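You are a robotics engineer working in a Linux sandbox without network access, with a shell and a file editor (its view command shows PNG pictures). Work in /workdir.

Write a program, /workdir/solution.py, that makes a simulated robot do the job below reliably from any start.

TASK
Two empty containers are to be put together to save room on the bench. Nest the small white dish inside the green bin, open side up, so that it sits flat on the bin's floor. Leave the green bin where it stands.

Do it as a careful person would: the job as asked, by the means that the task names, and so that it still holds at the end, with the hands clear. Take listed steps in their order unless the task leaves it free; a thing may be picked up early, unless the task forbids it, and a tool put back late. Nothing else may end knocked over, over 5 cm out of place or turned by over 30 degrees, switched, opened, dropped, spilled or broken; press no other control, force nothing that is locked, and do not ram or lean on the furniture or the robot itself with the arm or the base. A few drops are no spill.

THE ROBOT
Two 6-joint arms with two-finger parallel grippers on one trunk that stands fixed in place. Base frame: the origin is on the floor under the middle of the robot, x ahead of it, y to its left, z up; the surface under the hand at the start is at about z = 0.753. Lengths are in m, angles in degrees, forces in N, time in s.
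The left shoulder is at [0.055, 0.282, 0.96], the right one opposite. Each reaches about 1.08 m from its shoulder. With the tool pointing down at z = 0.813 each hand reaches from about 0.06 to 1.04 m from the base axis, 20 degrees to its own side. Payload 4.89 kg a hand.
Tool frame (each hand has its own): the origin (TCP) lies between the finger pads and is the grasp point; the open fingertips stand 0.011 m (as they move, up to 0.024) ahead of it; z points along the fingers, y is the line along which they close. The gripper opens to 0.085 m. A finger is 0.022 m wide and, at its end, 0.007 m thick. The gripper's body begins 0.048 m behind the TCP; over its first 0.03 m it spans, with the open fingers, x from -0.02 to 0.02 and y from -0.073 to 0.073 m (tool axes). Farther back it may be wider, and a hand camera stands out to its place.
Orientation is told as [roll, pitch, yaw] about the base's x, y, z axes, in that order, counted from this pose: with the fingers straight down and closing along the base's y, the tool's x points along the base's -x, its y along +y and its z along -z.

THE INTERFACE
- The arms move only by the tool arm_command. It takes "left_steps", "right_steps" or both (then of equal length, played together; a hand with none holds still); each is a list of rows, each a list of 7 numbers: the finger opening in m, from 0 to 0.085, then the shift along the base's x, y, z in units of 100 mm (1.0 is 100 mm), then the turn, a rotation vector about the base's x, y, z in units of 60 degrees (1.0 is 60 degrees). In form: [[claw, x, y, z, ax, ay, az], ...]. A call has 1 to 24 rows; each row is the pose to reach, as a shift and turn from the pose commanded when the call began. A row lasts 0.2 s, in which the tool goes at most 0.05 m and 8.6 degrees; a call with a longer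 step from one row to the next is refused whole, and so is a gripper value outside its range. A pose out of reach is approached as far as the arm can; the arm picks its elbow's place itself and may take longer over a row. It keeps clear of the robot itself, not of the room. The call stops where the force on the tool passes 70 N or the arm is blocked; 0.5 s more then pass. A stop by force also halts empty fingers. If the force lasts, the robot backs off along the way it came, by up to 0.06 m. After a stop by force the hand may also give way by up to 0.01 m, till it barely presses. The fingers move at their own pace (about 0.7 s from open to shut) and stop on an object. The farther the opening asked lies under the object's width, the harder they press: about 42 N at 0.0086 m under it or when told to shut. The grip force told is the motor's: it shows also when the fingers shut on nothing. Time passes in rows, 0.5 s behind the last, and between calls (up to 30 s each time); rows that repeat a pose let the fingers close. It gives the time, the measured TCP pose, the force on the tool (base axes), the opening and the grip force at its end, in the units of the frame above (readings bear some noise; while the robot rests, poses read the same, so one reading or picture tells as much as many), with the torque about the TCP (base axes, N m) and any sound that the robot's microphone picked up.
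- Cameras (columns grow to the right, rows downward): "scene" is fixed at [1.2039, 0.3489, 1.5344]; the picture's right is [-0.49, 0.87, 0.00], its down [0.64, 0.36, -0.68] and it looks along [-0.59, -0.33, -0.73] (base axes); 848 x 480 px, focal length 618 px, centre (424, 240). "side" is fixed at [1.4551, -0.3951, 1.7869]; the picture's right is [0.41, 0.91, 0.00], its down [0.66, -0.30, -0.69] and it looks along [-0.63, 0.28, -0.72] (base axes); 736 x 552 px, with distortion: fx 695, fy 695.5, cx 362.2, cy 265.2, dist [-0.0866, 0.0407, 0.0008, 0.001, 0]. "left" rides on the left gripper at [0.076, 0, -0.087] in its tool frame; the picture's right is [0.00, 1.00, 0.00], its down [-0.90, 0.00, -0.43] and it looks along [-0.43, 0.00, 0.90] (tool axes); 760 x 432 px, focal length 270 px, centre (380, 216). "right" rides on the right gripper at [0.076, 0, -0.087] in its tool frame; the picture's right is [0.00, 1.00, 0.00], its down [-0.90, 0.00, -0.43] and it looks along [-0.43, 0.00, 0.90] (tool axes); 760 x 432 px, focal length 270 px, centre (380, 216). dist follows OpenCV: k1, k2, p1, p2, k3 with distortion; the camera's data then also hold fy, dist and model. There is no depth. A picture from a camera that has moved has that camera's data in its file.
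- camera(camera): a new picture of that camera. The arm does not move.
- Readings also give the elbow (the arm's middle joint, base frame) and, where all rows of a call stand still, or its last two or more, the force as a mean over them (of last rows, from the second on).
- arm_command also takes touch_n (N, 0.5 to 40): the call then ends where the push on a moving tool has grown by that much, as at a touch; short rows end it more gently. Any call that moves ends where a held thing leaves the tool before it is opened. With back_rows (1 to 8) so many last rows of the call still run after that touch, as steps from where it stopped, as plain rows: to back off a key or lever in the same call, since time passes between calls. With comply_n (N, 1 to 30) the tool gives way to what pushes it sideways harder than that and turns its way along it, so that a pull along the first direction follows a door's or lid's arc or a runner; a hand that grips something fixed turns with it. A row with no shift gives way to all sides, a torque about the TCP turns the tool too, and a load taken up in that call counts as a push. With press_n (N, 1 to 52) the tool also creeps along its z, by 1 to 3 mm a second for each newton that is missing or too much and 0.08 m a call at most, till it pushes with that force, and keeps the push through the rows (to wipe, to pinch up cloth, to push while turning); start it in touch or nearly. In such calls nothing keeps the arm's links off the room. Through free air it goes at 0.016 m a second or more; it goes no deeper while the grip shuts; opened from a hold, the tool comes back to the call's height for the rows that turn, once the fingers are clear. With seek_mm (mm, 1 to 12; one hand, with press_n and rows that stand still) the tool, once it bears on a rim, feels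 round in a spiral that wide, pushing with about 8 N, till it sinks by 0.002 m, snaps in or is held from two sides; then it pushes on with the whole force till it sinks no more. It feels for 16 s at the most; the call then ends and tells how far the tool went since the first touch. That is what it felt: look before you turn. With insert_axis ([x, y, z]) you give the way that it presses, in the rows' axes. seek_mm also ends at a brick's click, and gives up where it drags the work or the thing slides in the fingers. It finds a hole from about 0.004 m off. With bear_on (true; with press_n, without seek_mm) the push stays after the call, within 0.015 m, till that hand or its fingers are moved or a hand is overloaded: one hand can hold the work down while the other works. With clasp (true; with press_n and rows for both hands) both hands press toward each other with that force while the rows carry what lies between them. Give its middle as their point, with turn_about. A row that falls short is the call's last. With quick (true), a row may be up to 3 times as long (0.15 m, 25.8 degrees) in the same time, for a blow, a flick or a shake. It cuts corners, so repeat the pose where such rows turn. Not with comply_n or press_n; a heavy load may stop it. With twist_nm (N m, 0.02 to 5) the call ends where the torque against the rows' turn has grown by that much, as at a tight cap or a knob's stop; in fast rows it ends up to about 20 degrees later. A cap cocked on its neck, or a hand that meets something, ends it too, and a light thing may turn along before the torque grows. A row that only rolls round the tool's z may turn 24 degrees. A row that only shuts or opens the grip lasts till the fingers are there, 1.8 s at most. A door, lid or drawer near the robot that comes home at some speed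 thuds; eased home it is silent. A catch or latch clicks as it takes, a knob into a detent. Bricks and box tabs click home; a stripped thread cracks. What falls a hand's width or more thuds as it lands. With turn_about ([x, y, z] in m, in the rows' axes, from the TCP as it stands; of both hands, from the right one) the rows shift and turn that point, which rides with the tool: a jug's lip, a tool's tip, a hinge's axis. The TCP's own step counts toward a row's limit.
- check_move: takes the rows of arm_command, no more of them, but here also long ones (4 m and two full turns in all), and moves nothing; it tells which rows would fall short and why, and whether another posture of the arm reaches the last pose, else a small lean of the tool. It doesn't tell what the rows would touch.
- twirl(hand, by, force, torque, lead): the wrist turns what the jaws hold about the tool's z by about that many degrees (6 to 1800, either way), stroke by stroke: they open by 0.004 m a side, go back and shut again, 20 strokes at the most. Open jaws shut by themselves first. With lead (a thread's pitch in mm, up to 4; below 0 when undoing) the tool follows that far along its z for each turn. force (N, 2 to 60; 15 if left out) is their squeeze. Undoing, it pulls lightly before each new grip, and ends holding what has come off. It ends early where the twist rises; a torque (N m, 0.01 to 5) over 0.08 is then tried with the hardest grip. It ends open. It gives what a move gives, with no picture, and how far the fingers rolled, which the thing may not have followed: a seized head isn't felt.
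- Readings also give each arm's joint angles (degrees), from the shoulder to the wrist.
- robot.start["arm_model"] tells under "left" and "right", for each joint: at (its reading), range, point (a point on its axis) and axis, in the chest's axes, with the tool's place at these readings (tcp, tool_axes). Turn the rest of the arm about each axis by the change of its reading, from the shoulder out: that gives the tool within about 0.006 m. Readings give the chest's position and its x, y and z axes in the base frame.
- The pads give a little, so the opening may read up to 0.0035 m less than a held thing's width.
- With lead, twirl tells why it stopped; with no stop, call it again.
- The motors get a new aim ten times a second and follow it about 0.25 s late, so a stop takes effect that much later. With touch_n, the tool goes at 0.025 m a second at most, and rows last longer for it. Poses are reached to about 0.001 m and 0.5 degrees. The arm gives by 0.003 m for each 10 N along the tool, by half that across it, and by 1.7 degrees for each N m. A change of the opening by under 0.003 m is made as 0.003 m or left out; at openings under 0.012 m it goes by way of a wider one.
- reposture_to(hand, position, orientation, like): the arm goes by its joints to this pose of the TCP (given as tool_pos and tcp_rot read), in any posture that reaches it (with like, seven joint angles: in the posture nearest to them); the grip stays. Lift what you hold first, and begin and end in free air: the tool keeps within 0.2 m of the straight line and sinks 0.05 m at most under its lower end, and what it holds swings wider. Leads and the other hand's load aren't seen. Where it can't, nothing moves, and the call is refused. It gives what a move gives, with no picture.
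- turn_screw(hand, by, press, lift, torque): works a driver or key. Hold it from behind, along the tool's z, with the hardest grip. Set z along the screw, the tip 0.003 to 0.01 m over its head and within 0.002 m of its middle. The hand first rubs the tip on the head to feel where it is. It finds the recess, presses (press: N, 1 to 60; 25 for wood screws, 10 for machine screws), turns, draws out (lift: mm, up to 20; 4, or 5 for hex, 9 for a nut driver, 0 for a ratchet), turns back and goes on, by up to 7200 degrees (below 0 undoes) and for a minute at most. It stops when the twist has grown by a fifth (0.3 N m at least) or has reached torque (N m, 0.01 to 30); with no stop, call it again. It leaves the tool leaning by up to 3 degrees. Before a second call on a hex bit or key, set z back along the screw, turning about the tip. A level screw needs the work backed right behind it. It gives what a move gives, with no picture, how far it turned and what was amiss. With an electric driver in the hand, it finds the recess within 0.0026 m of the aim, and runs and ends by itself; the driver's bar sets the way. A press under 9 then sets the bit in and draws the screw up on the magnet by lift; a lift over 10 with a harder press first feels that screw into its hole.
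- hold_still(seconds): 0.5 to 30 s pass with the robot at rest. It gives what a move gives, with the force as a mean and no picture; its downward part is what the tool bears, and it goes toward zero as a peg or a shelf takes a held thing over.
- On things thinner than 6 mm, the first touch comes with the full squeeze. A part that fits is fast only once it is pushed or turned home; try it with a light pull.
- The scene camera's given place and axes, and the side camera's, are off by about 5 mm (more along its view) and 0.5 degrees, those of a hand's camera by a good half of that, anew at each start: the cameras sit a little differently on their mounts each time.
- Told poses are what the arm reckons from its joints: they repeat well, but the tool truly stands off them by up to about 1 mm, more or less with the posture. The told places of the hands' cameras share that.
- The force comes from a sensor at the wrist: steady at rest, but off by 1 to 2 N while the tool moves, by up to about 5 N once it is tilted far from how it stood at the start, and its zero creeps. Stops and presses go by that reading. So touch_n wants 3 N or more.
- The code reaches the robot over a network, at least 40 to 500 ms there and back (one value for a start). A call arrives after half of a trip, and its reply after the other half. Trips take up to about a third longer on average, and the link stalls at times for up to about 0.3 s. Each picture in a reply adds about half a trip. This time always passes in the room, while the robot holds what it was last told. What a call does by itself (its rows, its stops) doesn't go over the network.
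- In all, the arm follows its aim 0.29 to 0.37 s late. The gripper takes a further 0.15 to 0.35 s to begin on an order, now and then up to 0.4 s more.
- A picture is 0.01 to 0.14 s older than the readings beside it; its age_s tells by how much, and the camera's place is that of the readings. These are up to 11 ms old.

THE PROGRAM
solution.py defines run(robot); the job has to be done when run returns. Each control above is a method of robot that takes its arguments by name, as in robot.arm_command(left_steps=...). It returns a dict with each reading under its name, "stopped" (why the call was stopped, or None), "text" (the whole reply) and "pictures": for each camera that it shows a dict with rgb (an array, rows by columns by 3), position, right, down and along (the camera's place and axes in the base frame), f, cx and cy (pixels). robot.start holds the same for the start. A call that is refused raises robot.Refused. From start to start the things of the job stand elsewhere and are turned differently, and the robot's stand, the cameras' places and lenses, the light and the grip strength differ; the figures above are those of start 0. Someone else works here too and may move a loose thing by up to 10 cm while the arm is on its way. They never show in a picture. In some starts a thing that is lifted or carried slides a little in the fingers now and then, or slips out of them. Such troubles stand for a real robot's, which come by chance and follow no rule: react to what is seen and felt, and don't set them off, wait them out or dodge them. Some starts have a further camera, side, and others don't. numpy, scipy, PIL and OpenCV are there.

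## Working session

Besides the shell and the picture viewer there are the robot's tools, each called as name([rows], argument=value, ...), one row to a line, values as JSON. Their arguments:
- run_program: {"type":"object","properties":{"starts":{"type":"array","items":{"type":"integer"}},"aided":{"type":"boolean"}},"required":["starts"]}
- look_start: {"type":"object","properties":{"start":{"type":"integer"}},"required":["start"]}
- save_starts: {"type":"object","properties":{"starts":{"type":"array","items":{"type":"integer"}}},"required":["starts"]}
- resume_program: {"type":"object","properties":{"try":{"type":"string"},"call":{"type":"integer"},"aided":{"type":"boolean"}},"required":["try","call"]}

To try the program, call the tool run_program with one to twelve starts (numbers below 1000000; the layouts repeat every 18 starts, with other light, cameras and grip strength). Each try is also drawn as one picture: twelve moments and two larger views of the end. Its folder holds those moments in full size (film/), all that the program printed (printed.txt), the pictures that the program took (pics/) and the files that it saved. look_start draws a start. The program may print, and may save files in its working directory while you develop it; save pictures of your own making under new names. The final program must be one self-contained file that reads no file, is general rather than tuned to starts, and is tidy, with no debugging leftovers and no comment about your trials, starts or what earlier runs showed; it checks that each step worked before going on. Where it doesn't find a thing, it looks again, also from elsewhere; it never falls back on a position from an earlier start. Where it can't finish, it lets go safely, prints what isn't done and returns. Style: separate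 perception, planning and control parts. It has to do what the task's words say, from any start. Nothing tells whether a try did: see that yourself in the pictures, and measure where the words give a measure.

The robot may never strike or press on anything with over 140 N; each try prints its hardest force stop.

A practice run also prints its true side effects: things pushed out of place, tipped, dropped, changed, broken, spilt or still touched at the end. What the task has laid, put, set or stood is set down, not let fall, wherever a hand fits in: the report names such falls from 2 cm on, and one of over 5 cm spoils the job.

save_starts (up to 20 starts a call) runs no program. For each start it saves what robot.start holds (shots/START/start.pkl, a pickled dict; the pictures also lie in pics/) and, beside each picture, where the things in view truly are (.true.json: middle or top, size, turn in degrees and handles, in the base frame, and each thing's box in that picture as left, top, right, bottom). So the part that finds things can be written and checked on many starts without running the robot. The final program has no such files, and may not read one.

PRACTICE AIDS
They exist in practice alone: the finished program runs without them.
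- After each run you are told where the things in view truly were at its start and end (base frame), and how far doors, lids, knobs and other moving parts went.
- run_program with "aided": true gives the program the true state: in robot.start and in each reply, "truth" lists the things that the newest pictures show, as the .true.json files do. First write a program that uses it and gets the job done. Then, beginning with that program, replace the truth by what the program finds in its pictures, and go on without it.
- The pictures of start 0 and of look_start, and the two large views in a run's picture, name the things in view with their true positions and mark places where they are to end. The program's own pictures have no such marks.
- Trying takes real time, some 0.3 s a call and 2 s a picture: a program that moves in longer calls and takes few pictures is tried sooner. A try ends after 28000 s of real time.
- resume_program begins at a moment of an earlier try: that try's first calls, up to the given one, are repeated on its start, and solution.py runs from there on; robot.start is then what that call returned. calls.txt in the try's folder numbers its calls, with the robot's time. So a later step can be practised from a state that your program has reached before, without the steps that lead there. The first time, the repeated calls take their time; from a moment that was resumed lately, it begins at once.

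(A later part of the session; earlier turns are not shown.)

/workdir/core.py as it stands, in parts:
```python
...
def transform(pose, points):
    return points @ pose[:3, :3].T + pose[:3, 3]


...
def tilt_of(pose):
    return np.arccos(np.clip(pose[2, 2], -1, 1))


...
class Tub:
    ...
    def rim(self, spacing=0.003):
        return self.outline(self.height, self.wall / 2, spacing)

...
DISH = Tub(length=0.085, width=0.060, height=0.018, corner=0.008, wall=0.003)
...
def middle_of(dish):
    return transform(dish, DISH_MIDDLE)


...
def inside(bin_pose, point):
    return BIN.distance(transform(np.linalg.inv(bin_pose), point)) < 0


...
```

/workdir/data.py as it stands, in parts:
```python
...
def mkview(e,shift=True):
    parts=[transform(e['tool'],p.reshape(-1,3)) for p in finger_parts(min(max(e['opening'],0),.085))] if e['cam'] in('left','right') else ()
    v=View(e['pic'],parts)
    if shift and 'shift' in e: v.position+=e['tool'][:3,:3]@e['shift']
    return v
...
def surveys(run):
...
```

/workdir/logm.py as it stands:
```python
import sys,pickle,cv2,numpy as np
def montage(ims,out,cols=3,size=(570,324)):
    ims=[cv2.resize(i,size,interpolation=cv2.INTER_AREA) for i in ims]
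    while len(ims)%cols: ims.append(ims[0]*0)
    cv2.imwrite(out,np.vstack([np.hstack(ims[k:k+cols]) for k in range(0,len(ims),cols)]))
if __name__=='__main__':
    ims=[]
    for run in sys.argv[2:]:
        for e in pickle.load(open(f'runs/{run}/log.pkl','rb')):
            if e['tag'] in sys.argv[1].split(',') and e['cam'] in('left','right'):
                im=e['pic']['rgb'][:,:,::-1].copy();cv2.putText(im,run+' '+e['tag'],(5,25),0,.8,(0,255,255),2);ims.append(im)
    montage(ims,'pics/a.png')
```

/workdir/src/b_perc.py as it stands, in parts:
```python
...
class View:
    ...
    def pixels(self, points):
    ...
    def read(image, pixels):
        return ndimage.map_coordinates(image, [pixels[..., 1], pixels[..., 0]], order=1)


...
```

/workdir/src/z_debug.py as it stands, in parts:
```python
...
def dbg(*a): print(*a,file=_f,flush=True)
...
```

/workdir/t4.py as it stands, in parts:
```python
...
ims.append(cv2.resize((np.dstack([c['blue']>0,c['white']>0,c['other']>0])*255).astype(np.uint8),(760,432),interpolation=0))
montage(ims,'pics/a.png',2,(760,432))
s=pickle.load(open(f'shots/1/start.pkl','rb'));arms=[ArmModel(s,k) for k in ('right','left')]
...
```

run_program(starts=[0,2,3,4,5,6,7,8,9,11,14,17], aided=true)

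```text
start 0: the program ran to its end; ended at 227 s after 111 calls; force stops 0; side effects: screw dish tipped; picture: runs/009_start0/film.png
truly, at the start (base frame, m): screw dish middle [0.918, 0.07, 0.762], turned -141.0 degrees; green tested bin top [0.828, -0.106, 0.755], turned -81.0 degrees; supply mains plug middle [0.555, -0.288, 0.819], turned 180.0 degrees; tester mains plug middle [0.655, -0.288, 0.819], turned 180.0 degrees; tester lid middle [0.589, 0.238, 0.834], turned to -0.0 degrees (shut 0.0, open 100.0); test button middle [0.598, 0.355, 0.807], slid to -0.0 (shut 0.0, open 0.004); circuit board tester middle [0.588, 0.28, 0.796], turned 90.0 degrees; tester power switch middle [0.599, 0.393, 0.808], turned to -12.0 degrees (shut -12.0, open 12.0); tester mains cord middle [0.575, -0.077, 0.766]; supply mains cord middle [0.512, 0.241, 0.761]; ink pad middle [0.815, -0.242, 0.761], turned 90.0 degrees; green tested bin middle [0.828, -0.106, 0.783], turned -81.0 degrees; red reject bin middle [0.65, 0.055, 0.783], turned 91.0 degrees; circuit board middle [0.651, 0.055, 0.762], turned -177.0 degrees; circuit board middle [0.801, 0.346, 0.771], turned 96.0 degrees; inspection stamp middle [0.95, -0.235, 0.792], turned -180.0 degrees
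truly, at the end (base frame, m): screw dish middle [0.803, -0.026, 0.78], turned -171.0 degrees; green tested bin top [0.828, -0.106, 0.755], turned -81.0 degrees; silicone key strip middle [0.857, 0.167, 0.768], turned 177.0 degrees; supply mains plug middle [0.555, -0.288, 0.819], turned 180.0 degrees; silicone key strip middle [0.861, 0.189, 0.768], turned 177.0 degrees; tester mains plug middle [0.655, -0.288, 0.819], turned 180.0 degrees; key strip tray middle [0.86, 0.2, 0.771], turned 88.0 degrees; silicone key strip middle [0.857, 0.211, 0.768], turned 179.0 degrees; silicone key strip middle [0.863, 0.233, 0.768], turned 178.0 degrees; red reject bin middle [0.65, 0.055, 0.783], turned 91.0 degrees; green tested bin middle [0.828, -0.106, 0.783], turned -81.0 degrees; lot card middle [0.984, 0.2, 0.761], turned 90.0 degrees; circuit board middle [0.651, 0.055, 0.762], turned -177.0 degrees; tester lid middle [0.589, 0.238, 0.834], turned to -0.0 degrees (shut 0.0, open 100.0); tester mains cord middle [0.575, -0.077, 0.766]; circuit board middle [0.854, 0.351, 0.772], turned -86.0 degrees
truly, parts that move: tester lid turns from 0 (shut) to 100 (open) degrees: -0 at the start, -0 to -0 on the way, -0 at the end; test button slides from 0 (shut) to 4 (open) mm: -0 at the start, -0 to -0 on the way, -0 at the end; tester power switch turns from -12 (shut) to 12 (open) degrees: -12 at the start, -12 to -12 on the way, -12 at the end
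Not done: the dish does not lie flat in the bin, and there is no safe way to take it there.

start 2: the program ran to its end; ended at 338 s after 176 calls; force stops 0; side effects: screw dish tipped; picture: runs/009_start2/film.png
truly, at the start (base frame, m): screw dish middle [0.917, -0.018, 0.762], turned 155.0 degrees; green tested bin top [0.85, -0.15, 0.755], turned 90.0 degrees; tester lid middle [0.589, 0.188, 0.834], turned to -0.0 degrees (shut 0.0, open 100.0); supply mains plug middle [0.555, -0.338, 0.819], turned -180.0 degrees; circuit board tester middle [0.588, 0.23, 0.796], turned 90.0 degrees; tester mains plug middle [0.655, -0.338, 0.819], turned -180.0 degrees; supply mains cord middle [0.512, 0.191, 0.761]; test button middle [0.598, 0.305, 0.807], slid to -0.0 (shut 0.0, open 0.004); tester power switch middle [0.598, 0.343, 0.808], turned to -12.0 degrees (shut -12.0, open 12.0); red reject bin middle [0.65, 0.005, 0.783], turned 91.0 degrees; circuit board middle [0.651, 0.006, 0.762], turned -177.0 degrees; tester mains cord middle [0.575, -0.127, 0.766]; circuit board middle [0.801, 0.296, 0.771], turned 96.0 degrees; silicone key strip middle [0.857, 0.161, 0.768], turned 179.0 degrees; silicone key strip middle [0.857, 0.117, 0.768], turned 177.0 degrees; silicone key strip middle [0.861, 0.139, 0.768], turned 177.0 degrees
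truly, at the end (base frame, m): screw dish middle [0.902, -0.064, 0.783], turned 170.0 degrees; green tested bin top [0.85, -0.15, 0.755], turned 90.0 degrees; tester lid middle [0.589, 0.188, 0.834], turned to -0.0 degrees (shut 0.0, open 100.0); silicone key strip middle [0.857, 0.117, 0.768], turned 177.0 degrees; silicone key strip middle [0.861, 0.139, 0.768], turned 177.0 degrees; key strip tray middle [0.86, 0.15, 0.771], turned 88.0 degrees; green tested bin middle [0.85, -0.15, 0.783], turned 90.0 degrees; silicone key strip middle [0.857, 0.161, 0.768], turned 179.0 degrees; red reject bin middle [0.65, 0.005, 0.783], turned 91.0 degrees; circuit board tester middle [0.588, 0.23, 0.796], turned 90.0 degrees; silicone key strip middle [0.863, 0.183, 0.768], turned 178.0 degrees; circuit board middle [0.651, 0.006, 0.762], turned -177.0 degrees; supply mains cord middle [0.512, 0.191, 0.761]; test button middle [0.598, 0.305, 0.807], slid to -0.0 (shut 0.0, open 0.004); tester power switch middle [0.598, 0.343, 0.808], turned to -12.0 degrees (shut -12.0, open 12.0); lot card middle [0.984, 0.15, 0.761], turned 90.0 degrees
truly, parts that move: tester lid turns from 0 (shut) to 100 (open) degrees: -0 at the start, -0 to -0 on the way, -0 at the end; test button slides from 0 (shut) to 4 (open) mm: -0 at the start, -0 to -0 on the way, -0 at the end; tester power switch turns from -12 (shut) to 12 (open) degrees: -12 at the start, -12 to -12 on the way, -12 at the end; spring test pins slides from 0 (shut) to 2 (open) mm: -0 at the start, -0 to -0 on the way, -0 at the end
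Not done: the dish does not lie flat in the bin, and there is no safe way to take it there.

start 3: the program ran to its end; ended at 109 s after 44 calls; force stops 0; side effects: screw dish tipped; picture: runs/009_start3/film.png
truly, at the start (base frame, m): screw dish middle [0.898, 0.023, 0.762], turned 112.0 degrees; green tested bin top [0.9, -0.1, 0.755], turned 90.0 degrees; tester lid middle [0.639, 0.238, 0.834], turned to -0.0 degrees (shut 0.0, open 100.0); supply mains plug middle [0.605, -0.288, 0.819], turned -180.0 degrees; tester mains plug middle [0.705, -0.288, 0.819], turned -180.0 degrees; supply mains cord middle [0.562, 0.241, 0.761]; circuit board tester middle [0.638, 0.28, 0.796], turned 90.0 degrees; test button middle [0.648, 0.355, 0.807], slid to -0.0 (shut 0.0, open 0.004); red reject bin middle [0.7, 0.055, 0.783], turned 91.0 degrees; circuit board middle [0.701, 0.056, 0.762], turned -177.0 degrees; tester power switch middle [0.648, 0.393, 0.808], turned to -12.0 degrees (shut -12.0, open 12.0); tester mains cord middle [0.625, -0.077, 0.766]; ink pad middle [0.865, -0.242, 0.761], turned 90.0 degrees
truly, at the end (base frame, m): screw dish middle [0.912, 0.016, 0.762], turned -173.0 degrees; green tested bin top [0.9, -0.1, 0.755], turned 90.0 degrees; red reject bin middle [0.7, 0.055, 0.783], turned 91.0 degrees; circuit board middle [0.701, 0.056, 0.762], turned -177.0 degrees; spring test pins middle [0.67, 0.201, 0.812], slid to -0.0 (shut 0.0, open 0.002); silicone key strip middle [0.907, 0.167, 0.768], turned 177.0 degrees; green tested bin middle [0.9, -0.1, 0.783], turned 90.0 degrees; tester lid middle [0.639, 0.238, 0.834], turned to -0.0 degrees (shut 0.0, open 100.0); silicone key strip middle [0.911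, 0.189, 0.768], turned 177.0 degrees; key strip tray middle [0.91, 0.2, 0.771], turned 88.0 degrees; silicone key strip middle [0.907, 0.211, 0.768], turned 179.0 degrees; tester mains cord middle [0.625, -0.077, 0.766]; silicone key strip middle [0.913, 0.233, 0.768], turned 178.0 degrees; supply mains cord middle [0.562, 0.241, 0.761]; circuit board tester middle [0.638, 0.28, 0.796], turned 90.0 degrees; test button middle [0.648, 0.355, 0.807], slid to -0.0 (shut 0.0, open 0.004)
truly, parts that move: tester lid turns from 0 (shut) to 100 (open) degrees: -0 at the start, -0 to -0 on the way, -0 at the end; test button slides from 0 (shut) to 4 (open) mm: -0 at the start, -0 to -0 on the way, -0 at the end; tester power switch turns from -12 (shut) to 12 (open) degrees: -12 at the start, -12 to -12 on the way, -12 at the end; spring test pins slides from 0 (shut) to 2 (open) mm: -0 at the start, -0 to -0 on the way, -0 at the end
Not done: the dish does not lie flat in the bin, and there is no safe way to take it there.

start 4: the program ran to its end; ended at 159 s after 75 calls; force stops 0; side effects: screw dish tipped; picture: runs/009_start4/film.png
truly, at the start (base frame, m): screw dish middle [0.914, -0.03, 0.762], turned 44.0 degrees; green tested bin top [0.749, -0.092, 0.755], turned 76.0 degrees; tester lid middle [0.539, 0.238, 0.834], turned to -0.0 degrees (shut 0.0, open 100.0); supply mains plug middle [0.505, -0.288, 0.819], turned 180.0 degrees; circuit board tester middle [0.538, 0.28, 0.796], turned 90.0 degrees; tester mains plug middle [0.605, -0.288, 0.819], turned 180.0 degrees; test button middle [0.548, 0.355, 0.807], slid to -0.0 (shut 0.0, open 0.004); supply mains cord middle [0.462, 0.241, 0.761]; tester power switch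 middle [0.549, 0.393, 0.808], turned to -12.0 degrees (shut -12.0, open 12.0); red reject bin middle [0.6, 0.055, 0.783], turned 91.0 degrees; circuit board middle [0.601, 0.055, 0.762], turned -177.0 degrees; tester mains cord middle [0.525, -0.077, 0.766]; circuit board middle [0.751, 0.346, 0.771], turned 96.0 degrees; silicone key strip middle [0.807, 0.211, 0.768], turned 179.0 degrees; silicone key strip middle [0.807, 0.167, 0.768], turned 177.0 degrees; silicone key strip middle [0.811, 0.189, 0.768], turned 177.0 degrees
truly, at the end (base frame, m): screw dish middle [0.783, -0.012, 0.783], turned -3.0 degrees; green tested bin top [0.749, -0.092, 0.755], turned 76.0 degrees; silicone key strip middle [0.807, 0.167, 0.768], turned 177.0 degrees; silicone key strip middle [0.811, 0.189, 0.768], turned 177.0 degrees; key strip tray middle [0.81, 0.2, 0.771], turned 88.0 degrees; silicone key strip middle [0.807, 0.211, 0.768], turned 179.0 degrees; silicone key strip middle [0.813, 0.233, 0.768], turned 178.0 degrees; supply mains plug middle [0.505, -0.288, 0.819], turned 180.0 degrees; lot card middle [0.934, 0.2, 0.761], turned 90.0 degrees; green tested bin middle [0.749, -0.092, 0.783], turned 76.0 degrees; tester mains plug middle [0.605, -0.288, 0.819], turned 180.0 degrees; red reject bin middle [0.6, 0.055, 0.783], turned 91.0 degrees; circuit board middle [0.601, 0.055, 0.762], turned -177.0 degrees; circuit board middle [0.804, 0.351, 0.772], turned -86.0 degrees; tester lid middle [0.539, 0.238, 0.834], turned to -0.0 degrees (shut 0.0, open 100.0); circuit board middle [0.827, 0.354, 0.784], turned 65.0 degrees
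truly, parts that move: tester lid turns from 0 (shut) to 100 (open) degrees: -0 at the start, -0 to -0 on the way, -0 at the end; test button slides from 0 (shut) to 4 (open) mm: -0 at the start, -0 to -0 on the way, -0 at the end; tester power switch turns from -12 (shut) to 12 (open) degrees: -12 at the start, -12 to -12 on the way, -12 at the end
Not done: the dish does not lie flat in the bin, and there is no safe way to take it there.

start 5: the program ran to its end; ended at 235 s after 113 calls; force stops 0; side effects: screw dish tipped; picture: runs/009_start5/film.png
truly, at the start (base frame, m): screw dish middle [0.757, 0.086, 0.762], turned -64.0 degrees; green tested bin top [0.8, -0.05, 0.755], turned 90.0 degrees; tester lid middle [0.539, 0.288, 0.834], turned to -0.0 degrees (shut 0.0, open 100.0); supply mains plug middle [0.505, -0.238, 0.819], turned 180.0 degrees; tester mains plug middle [0.605, -0.238, 0.819], turned 180.0 degrees; circuit board tester middle [0.538, 0.33, 0.796], turned 90.0 degrees; test button middle [0.548, 0.405, 0.807], slid to -0.0 (shut 0.0, open 0.004); supply mains cord middle [0.462, 0.291, 0.761]; tester power switch middle [0.549, 0.443, 0.808], turned to -12.0 degrees (shut -12.0, open 12.0); tester mains cord middle [0.525, -0.027, 0.766]; red reject bin middle [0.6, 0.105, 0.783], turned 91.0 degrees; circuit board middle [0.601, 0.105, 0.762], turned -177.0 degrees; ink pad middle [0.765, -0.192, 0.761], turned 90.0 degrees
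truly, at the end (base frame, m): screw dish middle [0.815, 0.033, 0.783], turned -19.0 degrees; green tested bin top [0.8, -0.05, 0.755], turned 90.0 degrees; silicone key strip middle [0.807, 0.217, 0.768], turned 177.0 degrees; silicone key strip middle [0.811, 0.239, 0.768], turned 177.0 degrees; key strip tray middle [0.81, 0.25, 0.771], turned 88.0 degrees; silicone key strip middle [0.807, 0.261, 0.768], turned 179.0 degrees; silicone key strip middle [0.813, 0.283, 0.768], turned 178.0 degrees; green tested bin middle [0.8, -0.05, 0.783], turned 90.0 degrees; red reject bin middle [0.6, 0.105, 0.783], turned 91.0 degrees; lot card middle [0.934, 0.25, 0.761], turned 90.0 degrees; circuit board middle [0.601, 0.105, 0.762], turned -177.0 degrees; supply mains plug middle [0.505, -0.238, 0.819], turned 180.0 degrees; tester mains plug middle [0.605, -0.238, 0.819], turned 180.0 degrees; tester lid middle [0.539, 0.288, 0.834], turned to -0.0 degrees (shut 0.0, open 100.0); circuit board middle [0.804, 0.401, 0.772], turned -86.0 degrees; circuit board middle [0.827, 0.404, 0.784], turned 65.0 degrees
truly, parts that move: tester lid turns from 0 (shut) to 100 (open) degrees: -0 at the start, -0 to -0 on the way, -0 at the end; test button slides from 0 (shut) to 4 (open) mm: -0 at the start, -0 to -0 on the way, -0 at the end; tester power switch turns from -12 (shut) to 12 (open) degrees: -12 at the start, -12 to -12 on the way, -12 at the end; spring test pins slides from 0 (shut) to 2 (open) mm: -0 at the start, -0 to -0 on the way, -0 at the end
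Not done: the dish does not lie flat in the bin, and there is no safe way to take it there.

start 6: the program ran to its end; ended at 60 s after 28 calls; force stops 0; side effects: screw dish tipped; picture: runs/009_start6/film.png
truly, at the start (base frame, m): screw dish middle [0.888, -0.02, 0.762], turned 108.0 degrees; green tested bin top [0.829, -0.148, 0.755], turned 85.0 degrees; tester mains plug middle [0.605, -0.338, 0.819], turned 180.0 degrees; tester lid middle [0.539, 0.188, 0.834], turned to -0.0 degrees (shut 0.0, open 100.0); supply mains plug middle [0.505, -0.338, 0.819], turned 180.0 degrees; test button middle [0.548, 0.305, 0.807], slid to -0.0 (shut 0.0, open 0.004); circuit board tester middle [0.538, 0.23, 0.796], turned 90.0 degrees; ink pad middle [0.765, -0.292, 0.761], turned 90.0 degrees; tester power switch middle [0.549, 0.343, 0.808], turned to -12.0 degrees (shut -12.0, open 12.0); supply mains cord middle [0.462, 0.191, 0.761]; red reject bin middle [0.6, 0.005, 0.783], turned 91.0 degrees; inspection stamp middle [0.9, -0.285, 0.792], turned -180.0 degrees; circuit board middle [0.601, 0.005, 0.762], turned -177.0 degrees; green tested bin middle [0.829, -0.148, 0.783], turned 85.0 degrees; circuit board middle [0.751, 0.296, 0.771], turned 96.0 degrees; tester mains cord middle [0.525, -0.127, 0.766]
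truly, at the end (base frame, m): screw dish middle [0.902, -0.075, 0.784], turned 169.0 degrees; green tested bin top [0.829, -0.148, 0.755], turned 85.0 degrees; silicone key strip middle [0.807, 0.117, 0.768], turned 177.0 degrees; silicone key strip middle [0.811, 0.139, 0.768], turned 177.0 degrees; key strip tray middle [0.81, 0.15, 0.771], turned 88.0 degrees; silicone key strip middle [0.807, 0.161, 0.768], turned 179.0 degrees; silicone key strip middle [0.813, 0.183, 0.768], turned 178.0 degrees; green tested bin middle [0.829, -0.148, 0.783], turned 85.0 degrees; lot card middle [0.934, 0.15, 0.761], turned 90.0 degrees; red reject bin middle [0.6, 0.005, 0.783], turned 91.0 degrees; tester lid middle [0.539, 0.188, 0.834], turned to -0.0 degrees (shut 0.0, open 100.0); circuit board middle [0.601, 0.005, 0.762], turned -177.0 degrees; circuit board middle [0.804, 0.301, 0.772], turned -86.0 degrees; test button middle [0.548, 0.305, 0.807], slid to -0.0 (shut 0.0, open 0.004); circuit board tester middle [0.538, 0.23, 0.796], turned 90.0 degrees; circuit board middle [0.839, 0.296, 0.765], turned 31.0 degrees
truly, parts that move: tester lid turns from 0 (shut) to 100 (open) degrees: -0 at the start, -0 to -0 on the way, -0 at the end; test button slides from 0 (shut) to 4 (open) mm: -0 at the start, -0 to -0 on the way, -0 at the end; tester power switch turns from -12 (shut) to 12 (open) degrees: -12 at the start, -12 to -12 on the way, -12 at the end
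Not done: the dish does not lie flat in the bin, and there is no safe way to take it there.

start 7: the program ran to its end; ended at 94 s after 35 calls; force stops 0; side effects: screw dish tipped; picture: runs/009_start7/film.png
truly, at the start (base frame, m): screw dish middle [0.87, 0.072, 0.762], turned 49.0 degrees; green tested bin top [0.8, -0.05, 0.755], turned 90.0 degrees; tester lid middle [0.539, 0.288, 0.834], turned to -0.0 degrees (shut 0.0, open 100.0); test button middle [0.548, 0.405, 0.807], slid to -0.0 (shut 0.0, open 0.004); supply mains plug middle [0.505, -0.238, 0.819], turned 180.0 degrees; circuit board tester middle [0.538, 0.33, 0.796], turned 90.0 degrees; tester power switch middle [0.549, 0.443, 0.808], turned to -12.0 degrees (shut -12.0, open 12.0); tester mains plug middle [0.605, -0.238, 0.819], turned 180.0 degrees; supply mains cord middle [0.462, 0.291, 0.761]; circuit board middle [0.751, 0.396, 0.771], turned 96.0 degrees; red reject bin middle [0.6, 0.105, 0.783], turned 91.0 degrees; circuit board middle [0.601, 0.105, 0.762], turned -177.0 degrees; silicone key strip middle [0.807, 0.261, 0.768], turned 179.0 degrees; silicone key strip middle [0.813, 0.283, 0.768], turned 178.0 degrees; silicone key strip middle [0.811, 0.239, 0.768], turned 177.0 degrees; silicone key strip middle [0.807, 0.217, 0.768], turned 177.0 degrees
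truly, at the end (base frame, m): screw dish middle [0.799, 0.031, 0.783], turned 6.0 degrees; green tested bin top [0.8, -0.05, 0.755], turned 90.0 degrees; silicone key strip middle [0.807, 0.217, 0.768], turned 177.0 degrees; silicone key strip middle [0.811, 0.239, 0.768], turned 177.0 degrees; key strip tray middle [0.81, 0.25, 0.771], turned 88.0 degrees; silicone key strip middle [0.807, 0.261, 0.768], turned 179.0 degrees; silicone key strip middle [0.813, 0.283, 0.768], turned 178.0 degrees; lot card middle [0.934, 0.25, 0.761], turned 90.0 degrees; green tested bin middle [0.8, -0.05, 0.783], turned 90.0 degrees; supply mains plug middle [0.505, -0.238, 0.819], turned 180.0 degrees; tester mains plug middle [0.605, -0.238, 0.819], turned 180.0 degrees; red reject bin middle [0.6, 0.105, 0.783], turned 91.0 degrees; circuit board middle [0.601, 0.105, 0.762], turned -177.0 degrees; circuit board middle [0.804, 0.401, 0.772], turned -86.0 degrees; circuit board middle [0.839, 0.396, 0.765], turned 31.0 degrees; circuit board middle [0.827, 0.404, 0.784], turned 65.0 degrees
truly, parts that move: tester lid turns from 0 (shut) to 100 (open) degrees: -0 at the start, -0 to -0 on the way, -0 at the end; test button slides from 0 (shut) to 4 (open) mm: -0 at the start, -0 to -0 on the way, -0 at the end; tester power switch turns from -12 (shut) to 12 (open) degrees: -12 at the start, -12 to -12 on the way, -12 at the end
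Not done: the dish does not lie flat in the bin, and there is no safe way to take it there.

start 8: the program ran to its end; ended at 155 s after 75 calls; force stops 0; side effects: screw dish tipped; picture: runs/009_start8/film.png
truly, at the start (base frame, m): screw dish middle [0.915, 0.054, 0.762], turned 144.0 degrees; green tested bin top [0.912, -0.089, 0.755], turned 88.0 degrees; tester lid middle [0.589, 0.238, 0.834], turned to -0.0 degrees (shut 0.0, open 100.0); supply mains plug middle [0.555, -0.288, 0.819], turned 180.0 degrees; circuit board tester middle [0.588, 0.28, 0.796], turned 90.0 degrees; test button middle [0.598, 0.355, 0.807], slid to -0.0 (shut 0.0, open 0.004); tester mains plug middle [0.655, -0.288, 0.819], turned 180.0 degrees; tester power switch middle [0.599, 0.393, 0.808], turned to -12.0 degrees (shut -12.0, open 12.0); supply mains cord middle [0.512, 0.241, 0.761]; red reject bin middle [0.65, 0.055, 0.783], turned 91.0 degrees; tester mains cord middle [0.575, -0.077, 0.766]; circuit board middle [0.651, 0.055, 0.762], turned -177.0 degrees; silicone key strip middle [0.857, 0.211, 0.768], turned 179.0 degrees; circuit board middle [0.801, 0.346, 0.771], turned 96.0 degrees; silicone key strip middle [0.857, 0.167, 0.768], turned 177.0 degrees; silicone key strip middle [0.861, 0.189, 0.768], turned 177.0 degrees
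truly, at the end (base frame, m): screw dish middle [0.895, -0.015, 0.795], turned 88.0 degrees; green tested bin top [0.912, -0.09, 0.755], turned 88.0 degrees; tester lid middle [0.589, 0.238, 0.834], turned to -0.0 degrees (shut 0.0, open 100.0); silicone key strip middle [0.857, 0.167, 0.768], turned 177.0 degrees; red reject bin middle [0.65, 0.055, 0.783], turned 91.0 degrees; green tested bin middle [0.912, -0.09, 0.783], turned 88.0 degrees; silicone key strip middle [0.861, 0.189, 0.768], turned 177.0 degrees; circuit board middle [0.651, 0.055, 0.762], turned -177.0 degrees; key strip tray middle [0.86, 0.2, 0.771], turned 88.0 degrees; silicone key strip middle [0.857, 0.211, 0.768], turned 179.0 degrees; silicone key strip middle [0.863, 0.233, 0.768], turned 178.0 degrees; circuit board tester middle [0.588, 0.28, 0.796], turned 90.0 degrees; test button middle [0.598, 0.355, 0.807], slid to -0.0 (shut 0.0, open 0.004); lot card middle [0.984, 0.2, 0.761], turned 90.0 degrees; tester mains cord middle [0.575, -0.077, 0.766]; tester power switch middle [0.599, 0.393, 0.808], turned to -12.0 degrees (shut -12.0, open 12.0)
truly, parts that move: tester lid turns from 0 (shut) to 100 (open) degrees: -0 at the start, -0 to -0 on the way, -0 at the end; test button slides from 0 (shut) to 4 (open) mm: -0 at the start, -0 to -0 on the way, -0 at the end; tester power switch turns from -12 (shut) to 12 (open) degrees: -12 at the start, -12 to -12 on the way, -12 at the end
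Not done: the dish does not lie flat in the bin, and there is no safe way to take it there.

start 9: the program ran to its end; ended at 86 s after 40 calls; force stops 0; side effects: screw dish tipped; picture: runs/009_start9/film.png
truly, at the start (base frame, m): screw dish middle [0.899, 0.073, 0.762], turned -2.0 degrees; green tested bin top [0.929, -0.093, 0.755], turned 77.0 degrees; tester lid middle [0.589, 0.238, 0.834], turned to -0.0 degrees (shut 0.0, open 100.0); tester mains plug middle [0.655, -0.288, 0.819], turned -180.0 degrees; supply mains plug middle [0.555, -0.288, 0.819], turned -180.0 degrees; test button middle [0.598, 0.355, 0.807], slid to -0.0 (shut 0.0, open 0.004); circuit board tester middle [0.588, 0.28, 0.796], turned 90.0 degrees; tester power switch middle [0.598, 0.393, 0.808], turned to -12.0 degrees (shut -12.0, open 12.0); supply mains cord middle [0.512, 0.241, 0.761]; circuit board middle [0.801, 0.346, 0.771], turned 96.0 degrees; red reject bin middle [0.65, 0.055, 0.783], turned 91.0 degrees; circuit board middle [0.651, 0.056, 0.762], turned -177.0 degrees; ink pad middle [0.815, -0.242, 0.761], turned 90.0 degrees; silicone key strip middle [0.857, 0.211, 0.768], turned 179.0 degrees; silicone key strip middle [0.863, 0.233, 0.768], turned 178.0 degrees; silicone key strip middle [0.861, 0.189, 0.768], turned 177.0 degrees
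truly, at the end (base frame, m): screw dish middle [0.96, -0.023, 0.795], turned 77.0 degrees; green tested bin top [0.929, -0.093, 0.755], turned 77.0 degrees; silicone key strip middle [0.857, 0.167, 0.768], turned 177.0 degrees; red reject bin middle [0.65, 0.055, 0.783], turned 91.0 degrees; green tested bin middle [0.929, -0.093, 0.783], turned 77.0 degrees; silicone key strip middle [0.861, 0.189, 0.768], turned 177.0 degrees; circuit board middle [0.651, 0.056, 0.762], turned -177.0 degrees; tester lid middle [0.589, 0.238, 0.834], turned to -0.0 degrees (shut 0.0, open 100.0); key strip tray middle [0.86, 0.2, 0.771], turned 88.0 degrees; silicone key strip middle [0.857, 0.211, 0.768], turned 179.0 degrees; silicone key strip middle [0.863, 0.233, 0.768], turned 178.0 degrees; test button middle [0.598, 0.355, 0.807], slid to -0.0 (shut 0.0, open 0.004); circuit board tester middle [0.588, 0.28, 0.796], turned 90.0 degrees; tester power switch middle [0.598, 0.393, 0.808], turned to -12.0 degrees (shut -12.0, open 12.0); lot card middle [0.984, 0.2, 0.761], turned 90.0 degrees; tester mains cord middle [0.575, -0.077, 0.766]
truly, parts that move: tester lid turns from 0 (shut) to 100 (open) degrees: -0 at the start, -0 to -0 on the way, -0 at the end; test button slides from 0 (shut) to 4 (open) mm: -0 at the start, -0 to -0 on the way, -0 at the end; tester power switch turns from -12 (shut) to 12 (open) degrees: -12 at the start, -12 to -12 on the way, -12 at the end
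Not done: the dish does not lie flat in the bin, and there is no safe way to take it there.

start 11: the program ran to its end; ended at 97 s after 47 calls; force stops 0; side effects: screw dish tipped; picture: runs/009_start11/film.png
truly, at the start (base frame, m): screw dish middle [0.875, 0.057, 0.762], turned -111.0 degrees; green tested bin top [0.8, -0.1, 0.755], turned 90.0 degrees; tester lid middle [0.539, 0.238, 0.834], turned to -0.0 degrees (shut 0.0, open 100.0); supply mains plug middle [0.505, -0.288, 0.819], turned 180.0 degrees; tester mains plug middle [0.605, -0.288, 0.819], turned 180.0 degrees; circuit board tester middle [0.538, 0.28, 0.796], turned 90.0 degrees; test button middle [0.548, 0.355, 0.807], slid to -0.0 (shut 0.0, open 0.004); supply mains cord middle [0.462, 0.241, 0.761]; red reject bin middle [0.6, 0.055, 0.783], turned 91.0 degrees; tester power switch middle [0.549, 0.393, 0.808], turned to -12.0 degrees (shut -12.0, open 12.0); circuit board middle [0.601, 0.055, 0.762], turned -177.0 degrees; tester mains cord middle [0.525, -0.077, 0.766]; silicone key strip middle [0.807, 0.167, 0.768], turned 177.0 degrees; silicone key strip middle [0.807, 0.211, 0.768], turned 179.0 degrees; silicone key strip middle [0.811, 0.189, 0.768], turned 177.0 degrees; circuit board middle [0.751, 0.346, 0.771], turned 96.0 degrees
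truly, at the end (base frame, m): screw dish middle [0.797, -0.023, 0.784], turned -179.0 degrees; green tested bin top [0.8, -0.1, 0.755], turned 90.0 degrees; silicone key strip middle [0.807, 0.167, 0.768], turned 177.0 degrees; silicone key strip middle [0.811, 0.189, 0.768], turned 177.0 degrees; key strip tray middle [0.81, 0.2, 0.771], turned 88.0 degrees; silicone key strip middle [0.807, 0.211, 0.768], turned 179.0 degrees; silicone key strip middle [0.813, 0.233, 0.768], turned 178.0 degrees; lot card middle [0.934, 0.2, 0.761], turned 90.0 degrees; green tested bin middle [0.8, -0.1, 0.783], turned 90.0 degrees; supply mains plug middle [0.505, -0.288, 0.819], turned 180.0 degrees; red reject bin middle [0.6, 0.055, 0.783], turned 91.0 degrees; circuit board middle [0.601, 0.055, 0.762], turned -177.0 degrees; tester mains plug middle [0.605, -0.288, 0.819], turned 180.0 degrees; circuit board middle [0.804, 0.351, 0.772], turned -86.0 degrees; circuit board middle [0.839, 0.346, 0.765], turned 31.0 degrees; circuit board middle [0.827, 0.354, 0.784], turned 65.0 degrees
truly, parts that move: tester lid turns from 0 (shut) to 100 (open) degrees: -0 at the start, -0 to -0 on the way, -0 at the end; test button slides from 0 (shut) to 4 (open) mm: -0 at the start, -0 to -0 on the way, -0 at the end; tester power switch turns from -12 (shut) to 12 (open) degrees: -12 at the start, -12 to -12 on the way, -12 at the end
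Not done: the dish does not lie flat in the bin, and there is no safe way to take it there.

start 14: the program ran to its end; ended at 176 s after 76 calls; force stops 0; side effects: screw dish tipped; picture: runs/009_start14/film.png
truly, at the start (base frame, m): screw dish middle [0.822, 0.067, 0.762], turned 71.0 degrees; green tested bin top [0.887, -0.106, 0.755], turned -85.0 degrees; tester lid middle [0.589, 0.238, 0.834], turned to -0.0 degrees (shut 0.0, open 100.0); tester mains plug middle [0.655, -0.288, 0.819], turned -180.0 degrees; supply mains plug middle [0.555, -0.288, 0.819], turned -180.0 degrees; circuit board tester middle [0.588, 0.28, 0.796], turned 90.0 degrees; test button middle [0.598, 0.355, 0.807], slid to -0.0 (shut 0.0, open 0.004); supply mains cord middle [0.512, 0.241, 0.761]; tester power switch middle [0.598, 0.393, 0.808], turned to -12.0 degrees (shut -12.0, open 12.0); red reject bin middle [0.65, 0.055, 0.783], turned 91.0 degrees; circuit board middle [0.651, 0.056, 0.762], turned -177.0 degrees; ink pad middle [0.815, -0.242, 0.761], turned 90.0 degrees; circuit board middle [0.801, 0.346, 0.771], turned 96.0 degrees; silicone key strip middle [0.857, 0.211, 0.768], turned 179.0 degrees; silicone key strip middle [0.857, 0.167, 0.768], turned 177.0 degrees; tester mains cord middle [0.575, -0.077, 0.766]
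truly, at the end (base frame, m): screw dish middle [0.852, -0.025, 0.783], turned 8.0 degrees; green tested bin top [0.887, -0.106, 0.755], turned -85.0 degrees; tester lid middle [0.589, 0.238, 0.834], turned to -0.0 degrees (shut 0.0, open 100.0); silicone key strip middle [0.857, 0.167, 0.768], turned 177.0 degrees; circuit board tester middle [0.588, 0.28, 0.796], turned 90.0 degrees; red reject bin middle [0.65, 0.055, 0.783], turned 91.0 degrees; green tested bin middle [0.887, -0.106, 0.783], turned -85.0 degrees; silicone key strip middle [0.861, 0.189, 0.768], turned 177.0 degrees; test button middle [0.598, 0.355, 0.807], slid to -0.0 (shut 0.0, open 0.004); circuit board middle [0.651, 0.056, 0.762], turned -177.0 degrees; key strip tray middle [0.86, 0.2, 0.771], turned 88.0 degrees; silicone key strip middle [0.857, 0.211, 0.768], turned 179.0 degrees; supply mains cord middle [0.512, 0.241, 0.761]; tester power switch middle [0.598, 0.393, 0.808], turned to -12.0 degrees (shut -12.0, open 12.0); silicone key strip middle [0.863, 0.233, 0.768], turned 178.0 degrees; lot card middle [0.984, 0.2, 0.761], turned 90.0 degrees
truly, parts that move: tester lid turns from 0 (shut) to 100 (open) degrees: -0 at the start, -0 to -0 on the way, -0 at the end; test button slides from 0 (shut) to 4 (open) mm: -0 at the start, -0 to -0 on the way, -0 at the end; tester power switch turns from -12 (shut) to 12 (open) degrees: -12 at the start, -12 to -12 on the way, -12 at the end
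Not done: the dish does not lie flat in the bin, and there is no safe way to take it there.

start 17: the program ran to its end; ended at 72 s after 29 calls; force stops 0; side effects: screw dish tipped; picture: runs/009_start17/film.png
truly, at the start (base frame, m): screw dish middle [0.867, 0.064, 0.762], turned -3.0 degrees; green tested bin top [0.851, -0.062, 0.755], turned 95.0 degrees; tester mains plug middle [0.605, -0.288, 0.819], turned 180.0 degrees; supply mains plug middle [0.505, -0.288, 0.819], turned 180.0 degrees; tester lid middle [0.539, 0.238, 0.834], turned to -0.0 degrees (shut 0.0, open 100.0); circuit board tester middle [0.538, 0.28, 0.796], turned 90.0 degrees; test button middle [0.548, 0.355, 0.807], slid to -0.0 (shut 0.0, open 0.004); tester mains cord middle [0.525, -0.077, 0.766]; supply mains cord middle [0.462, 0.241, 0.761]; tester power switch middle [0.549, 0.393, 0.808], turned to -12.0 degrees (shut -12.0, open 12.0); ink pad middle [0.765, -0.242, 0.761], turned 90.0 degrees; red reject bin middle [0.6, 0.055, 0.783], turned 91.0 degrees; circuit board middle [0.601, 0.055, 0.762], turned -177.0 degrees; inspection stamp middle [0.9, -0.235, 0.792], turned -180.0 degrees; green tested bin middle [0.851, -0.062, 0.783], turned 95.0 degrees; circuit board middle [0.751, 0.346, 0.771], turned 96.0 degrees
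truly, at the end (base frame, m): screw dish middle [0.873, 0.021, 0.783], turned 1.0 degrees; green tested bin top [0.851, -0.062, 0.755], turned 95.0 degrees; silicone key strip middle [0.807, 0.167, 0.768], turned 177.0 degrees; silicone key strip middle [0.811, 0.189, 0.768], turned 177.0 degrees; key strip tray middle [0.81, 0.2, 0.771], turned 88.0 degrees; silicone key strip middle [0.807, 0.211, 0.768], turned 179.0 degrees; green tested bin middle [0.851, -0.062, 0.783], turned 95.0 degrees; silicone key strip middle [0.813, 0.233, 0.768], turned 178.0 degrees; red reject bin middle [0.6, 0.055, 0.783], turned 91.0 degrees; circuit board middle [0.601, 0.055, 0.762], turned -177.0 degrees; tester lid middle [0.539, 0.238, 0.834], turned to -0.0 degrees (shut 0.0, open 100.0); lot card middle [0.934, 0.2, 0.761], turned 90.0 degrees; circuit board middle [0.804, 0.351, 0.772], turned -86.0 degrees; circuit board tester middle [0.538, 0.28, 0.796], turned 90.0 degrees; circuit board middle [0.751, 0.346, 0.771], turned 96.0 degrees; circuit board middle [0.827, 0.354, 0.784], turned 65.0 degrees
truly, parts that move: tester lid turns from 0 (shut) to 100 (open) degrees: -0 at the start, -0 to -0 on the way, -0 at the end; test button slides from 0 (shut) to 4 (open) mm: -0 at the start, -0 to -0 on the way, -0 at the end; tester power switch turns from -12 (shut) to 12 (open) degrees: -12 at the start, -12 to -12 on the way, -12 at the end
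Not done: the dish does not lie flat in the bin, and there is no safe way to take it there.
```

```bash
cd /workdir; cat > t5.py <<'E'
from data import *
import sys,os
for d in sorted(sum([glob.glob(f'runs/{p}_*') for p in sys.argv[1:]],[])):
    run=os.path.basename(d);out=[]
    for k,(es,sc) in enumerate(surveys(run)):
        D,B,_=sc['scene'];t=sc['truth']['screw dish']
        if D is None or B is None: out.append('?');continue
        L=np.linalg.inv(B)@D;m=middle_of(L);err=np.linalg.norm(middle_of(D)-t['centre'])*1000;te=np.degrees(tilt_of(D))-t['tilt']
        bad=f' ERR({err:.0f}mm,{te:.0f}deg)' if err>4 or abs(te)>5 else ''
        if t['tilt']<3: out.append(('N' if inside(B,middle_of(D)) and m[2]<.02 else 'f' if m[2]<.02 else 'rim')+bad)
        else: out.append(f"[{k}: t{t['tilt']} at {m[0]*1000:.0f},{m[1]*1000:.0f},{m[2]*1000:.0f} n {L[0,2]:.1f},{L[1,2]:.1f} {'end' if abs(L[2,0])>abs(L[2,1]) else 'side'}{bad}]")
    print(run,open(d+'/dbg.txt').read().count('DROP'),open(d+'/dbg.txt').read().count('left the tool'),' '.join(out))
E
python3 t5.py 009
```

```text
009_start0 3 2 f f f f f f [6: t44 at -12,85,29 n -0.0,-0.8 side ERR(2mm,86deg)]
009_start11 2 0 f f [2: t63 at -3,78,32 n -0.0,-0.9 side ERR(1mm,53deg)]
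009_start14 3 0 f f f f [4: t90 at -28,84,32 n 0.1,-1.0 side]
009_start17 1 0 f [1: t58 at 30,82,29 n -0.1,-0.9 side ERR(3mm,62deg)]
009_start2 6 0 f f f f f f f N f f [10: t58 at 52,86,30 n -0.2,-0.8 side ERR(2mm,64deg)]
009_start3 1 1 f f [2: t180 at 11,115,16 n -0.2,-0.1 end ERR(7mm,-11deg)]
009_start4 2 1 f f f f [4: t59 at -14,-86,31 n -0.1,0.9 side ERR(1mm,61deg)]
009_start5 3 3 f f f f f f [6: t90 at -104,260,64 n -0.1,0.3 end ERR(217mm,69deg)]
009_start6 1 0 f [1: t65 at -66,-79,35 n 0.1,0.9 side ERR(4mm,50deg)]
009_start7 1 0 f f [2: t90 at -2,81,31 n 0.1,-1.0 side]
009_start8 2 0 f f f f [4: t63 at -19,75,40 n -0.0,-0.9 end ERR(2mm,53deg)]
009_start9 1 0 f f [2: t63 at -28,-72,49 n 0.0,0.9 side ERR(15mm,59deg)]
```

```bash
cd /workdir; cat > t6.py <<'E'
from data import *
import sys
ims=[]
for a in sys.argv[1:]:
    run,k=a.split(':');es,sc=surveys(run)[int(k)];D=sc['scene'][0];c=np.array(sc['truth']['screw dish']['centre']);row=[]
    for e in es[:5]:
        v=mkview(e);im=e['pic']['rgb'].copy();p=v.pixels(c).astype(int);im=cv2.copyMakeBorder(im,200,200,200,200,0);x,y=np.clip(p+200,70,[1090,760])
        cr=cv2.resize(im[y-64:y+64,x-64:x+64],(256,256),interpolation=cv2.INTER_CUBIC)
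        pts=((v.pixels(transform(D,DISH.rim(.008)[0]))+200-[x-64,y-64]+.5)*2-.5).round().astype(int)
        for q in pts: cv2.circle(cr,tuple(int(z) for z in q),1,(255,0,255),-1)
        row.append(cr[:,:,::-1].copy())
    while len(row)<5: row.append(row[0]*0)
    cv2.putText(row[0],f"{a} t{sc['truth']['screw dish']['tilt']}",(3,15),0,.5,(0,255,255),1);ims+=row
montage(ims,'pics/a.png',5,(256,256))
E
python3 t6.py 009_start0:6 009_start11:2 009_start3:2 009_start5:6 009_start9:2
```

```text
(no output)
```

View /workdir/pics/a.png

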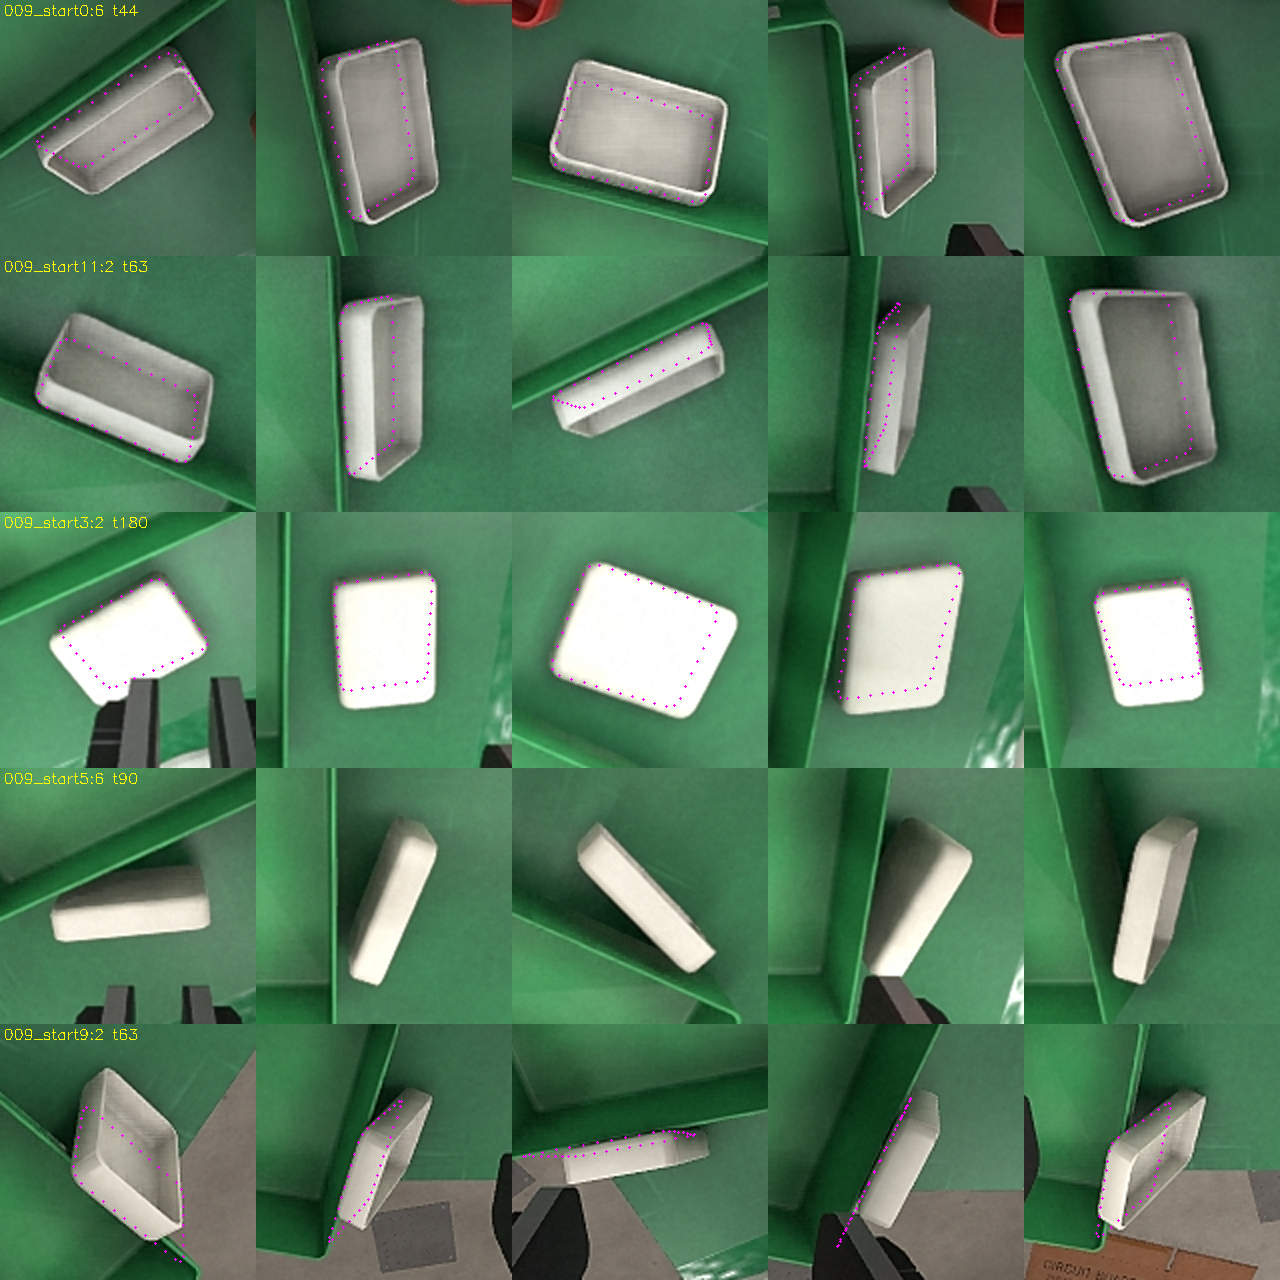

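```bash
cd /workdir; cat > t7.py <<'E'
from data import *
import sys
ims=[]
for a in sys.argv[1:]:
    run,k,j=a.split(':');es,sc=surveys(run)[int(k)];c=np.array(sc['truth']['screw dish']['centre'])
    e=es[int(j)];v=mkview(e);im=e['pic']['rgb'];p=v.pixels(c).astype(int)
    rgb=cv2.GaussianBlur(im.astype(np.float32),(0,0),.6)+4;sat=np.log(rgb.max(2)/rgb.min(2));least=np.log(rgb.min(2))
    for m in (im[:,:,::-1],v.colour['white']*255,np.clip(1-sat/.7,0,1)*255,np.clip((least-3)/2.6,0,1)*255,np.clip((np.log(rgb[...,0]/rgb[...,1])+.6)/.7,0,1)*255):
        m=m.astype(np.uint8);m=m if m.ndim==3 else np.dstack([m]*3);m=cv2.copyMakeBorder(m,200,200,200,200,0);x,y=p+200
        ims.append(m[y-90:y+90,x-90:x+90].copy())
montage(ims,'pics/a.png',5,(240,240))
E
python3 t7.py 009_start5:6:3 009_start5:6:0 009_start9:2:0 009_start6:1:1 009_start3:2:3
```

```text
(no output)
```

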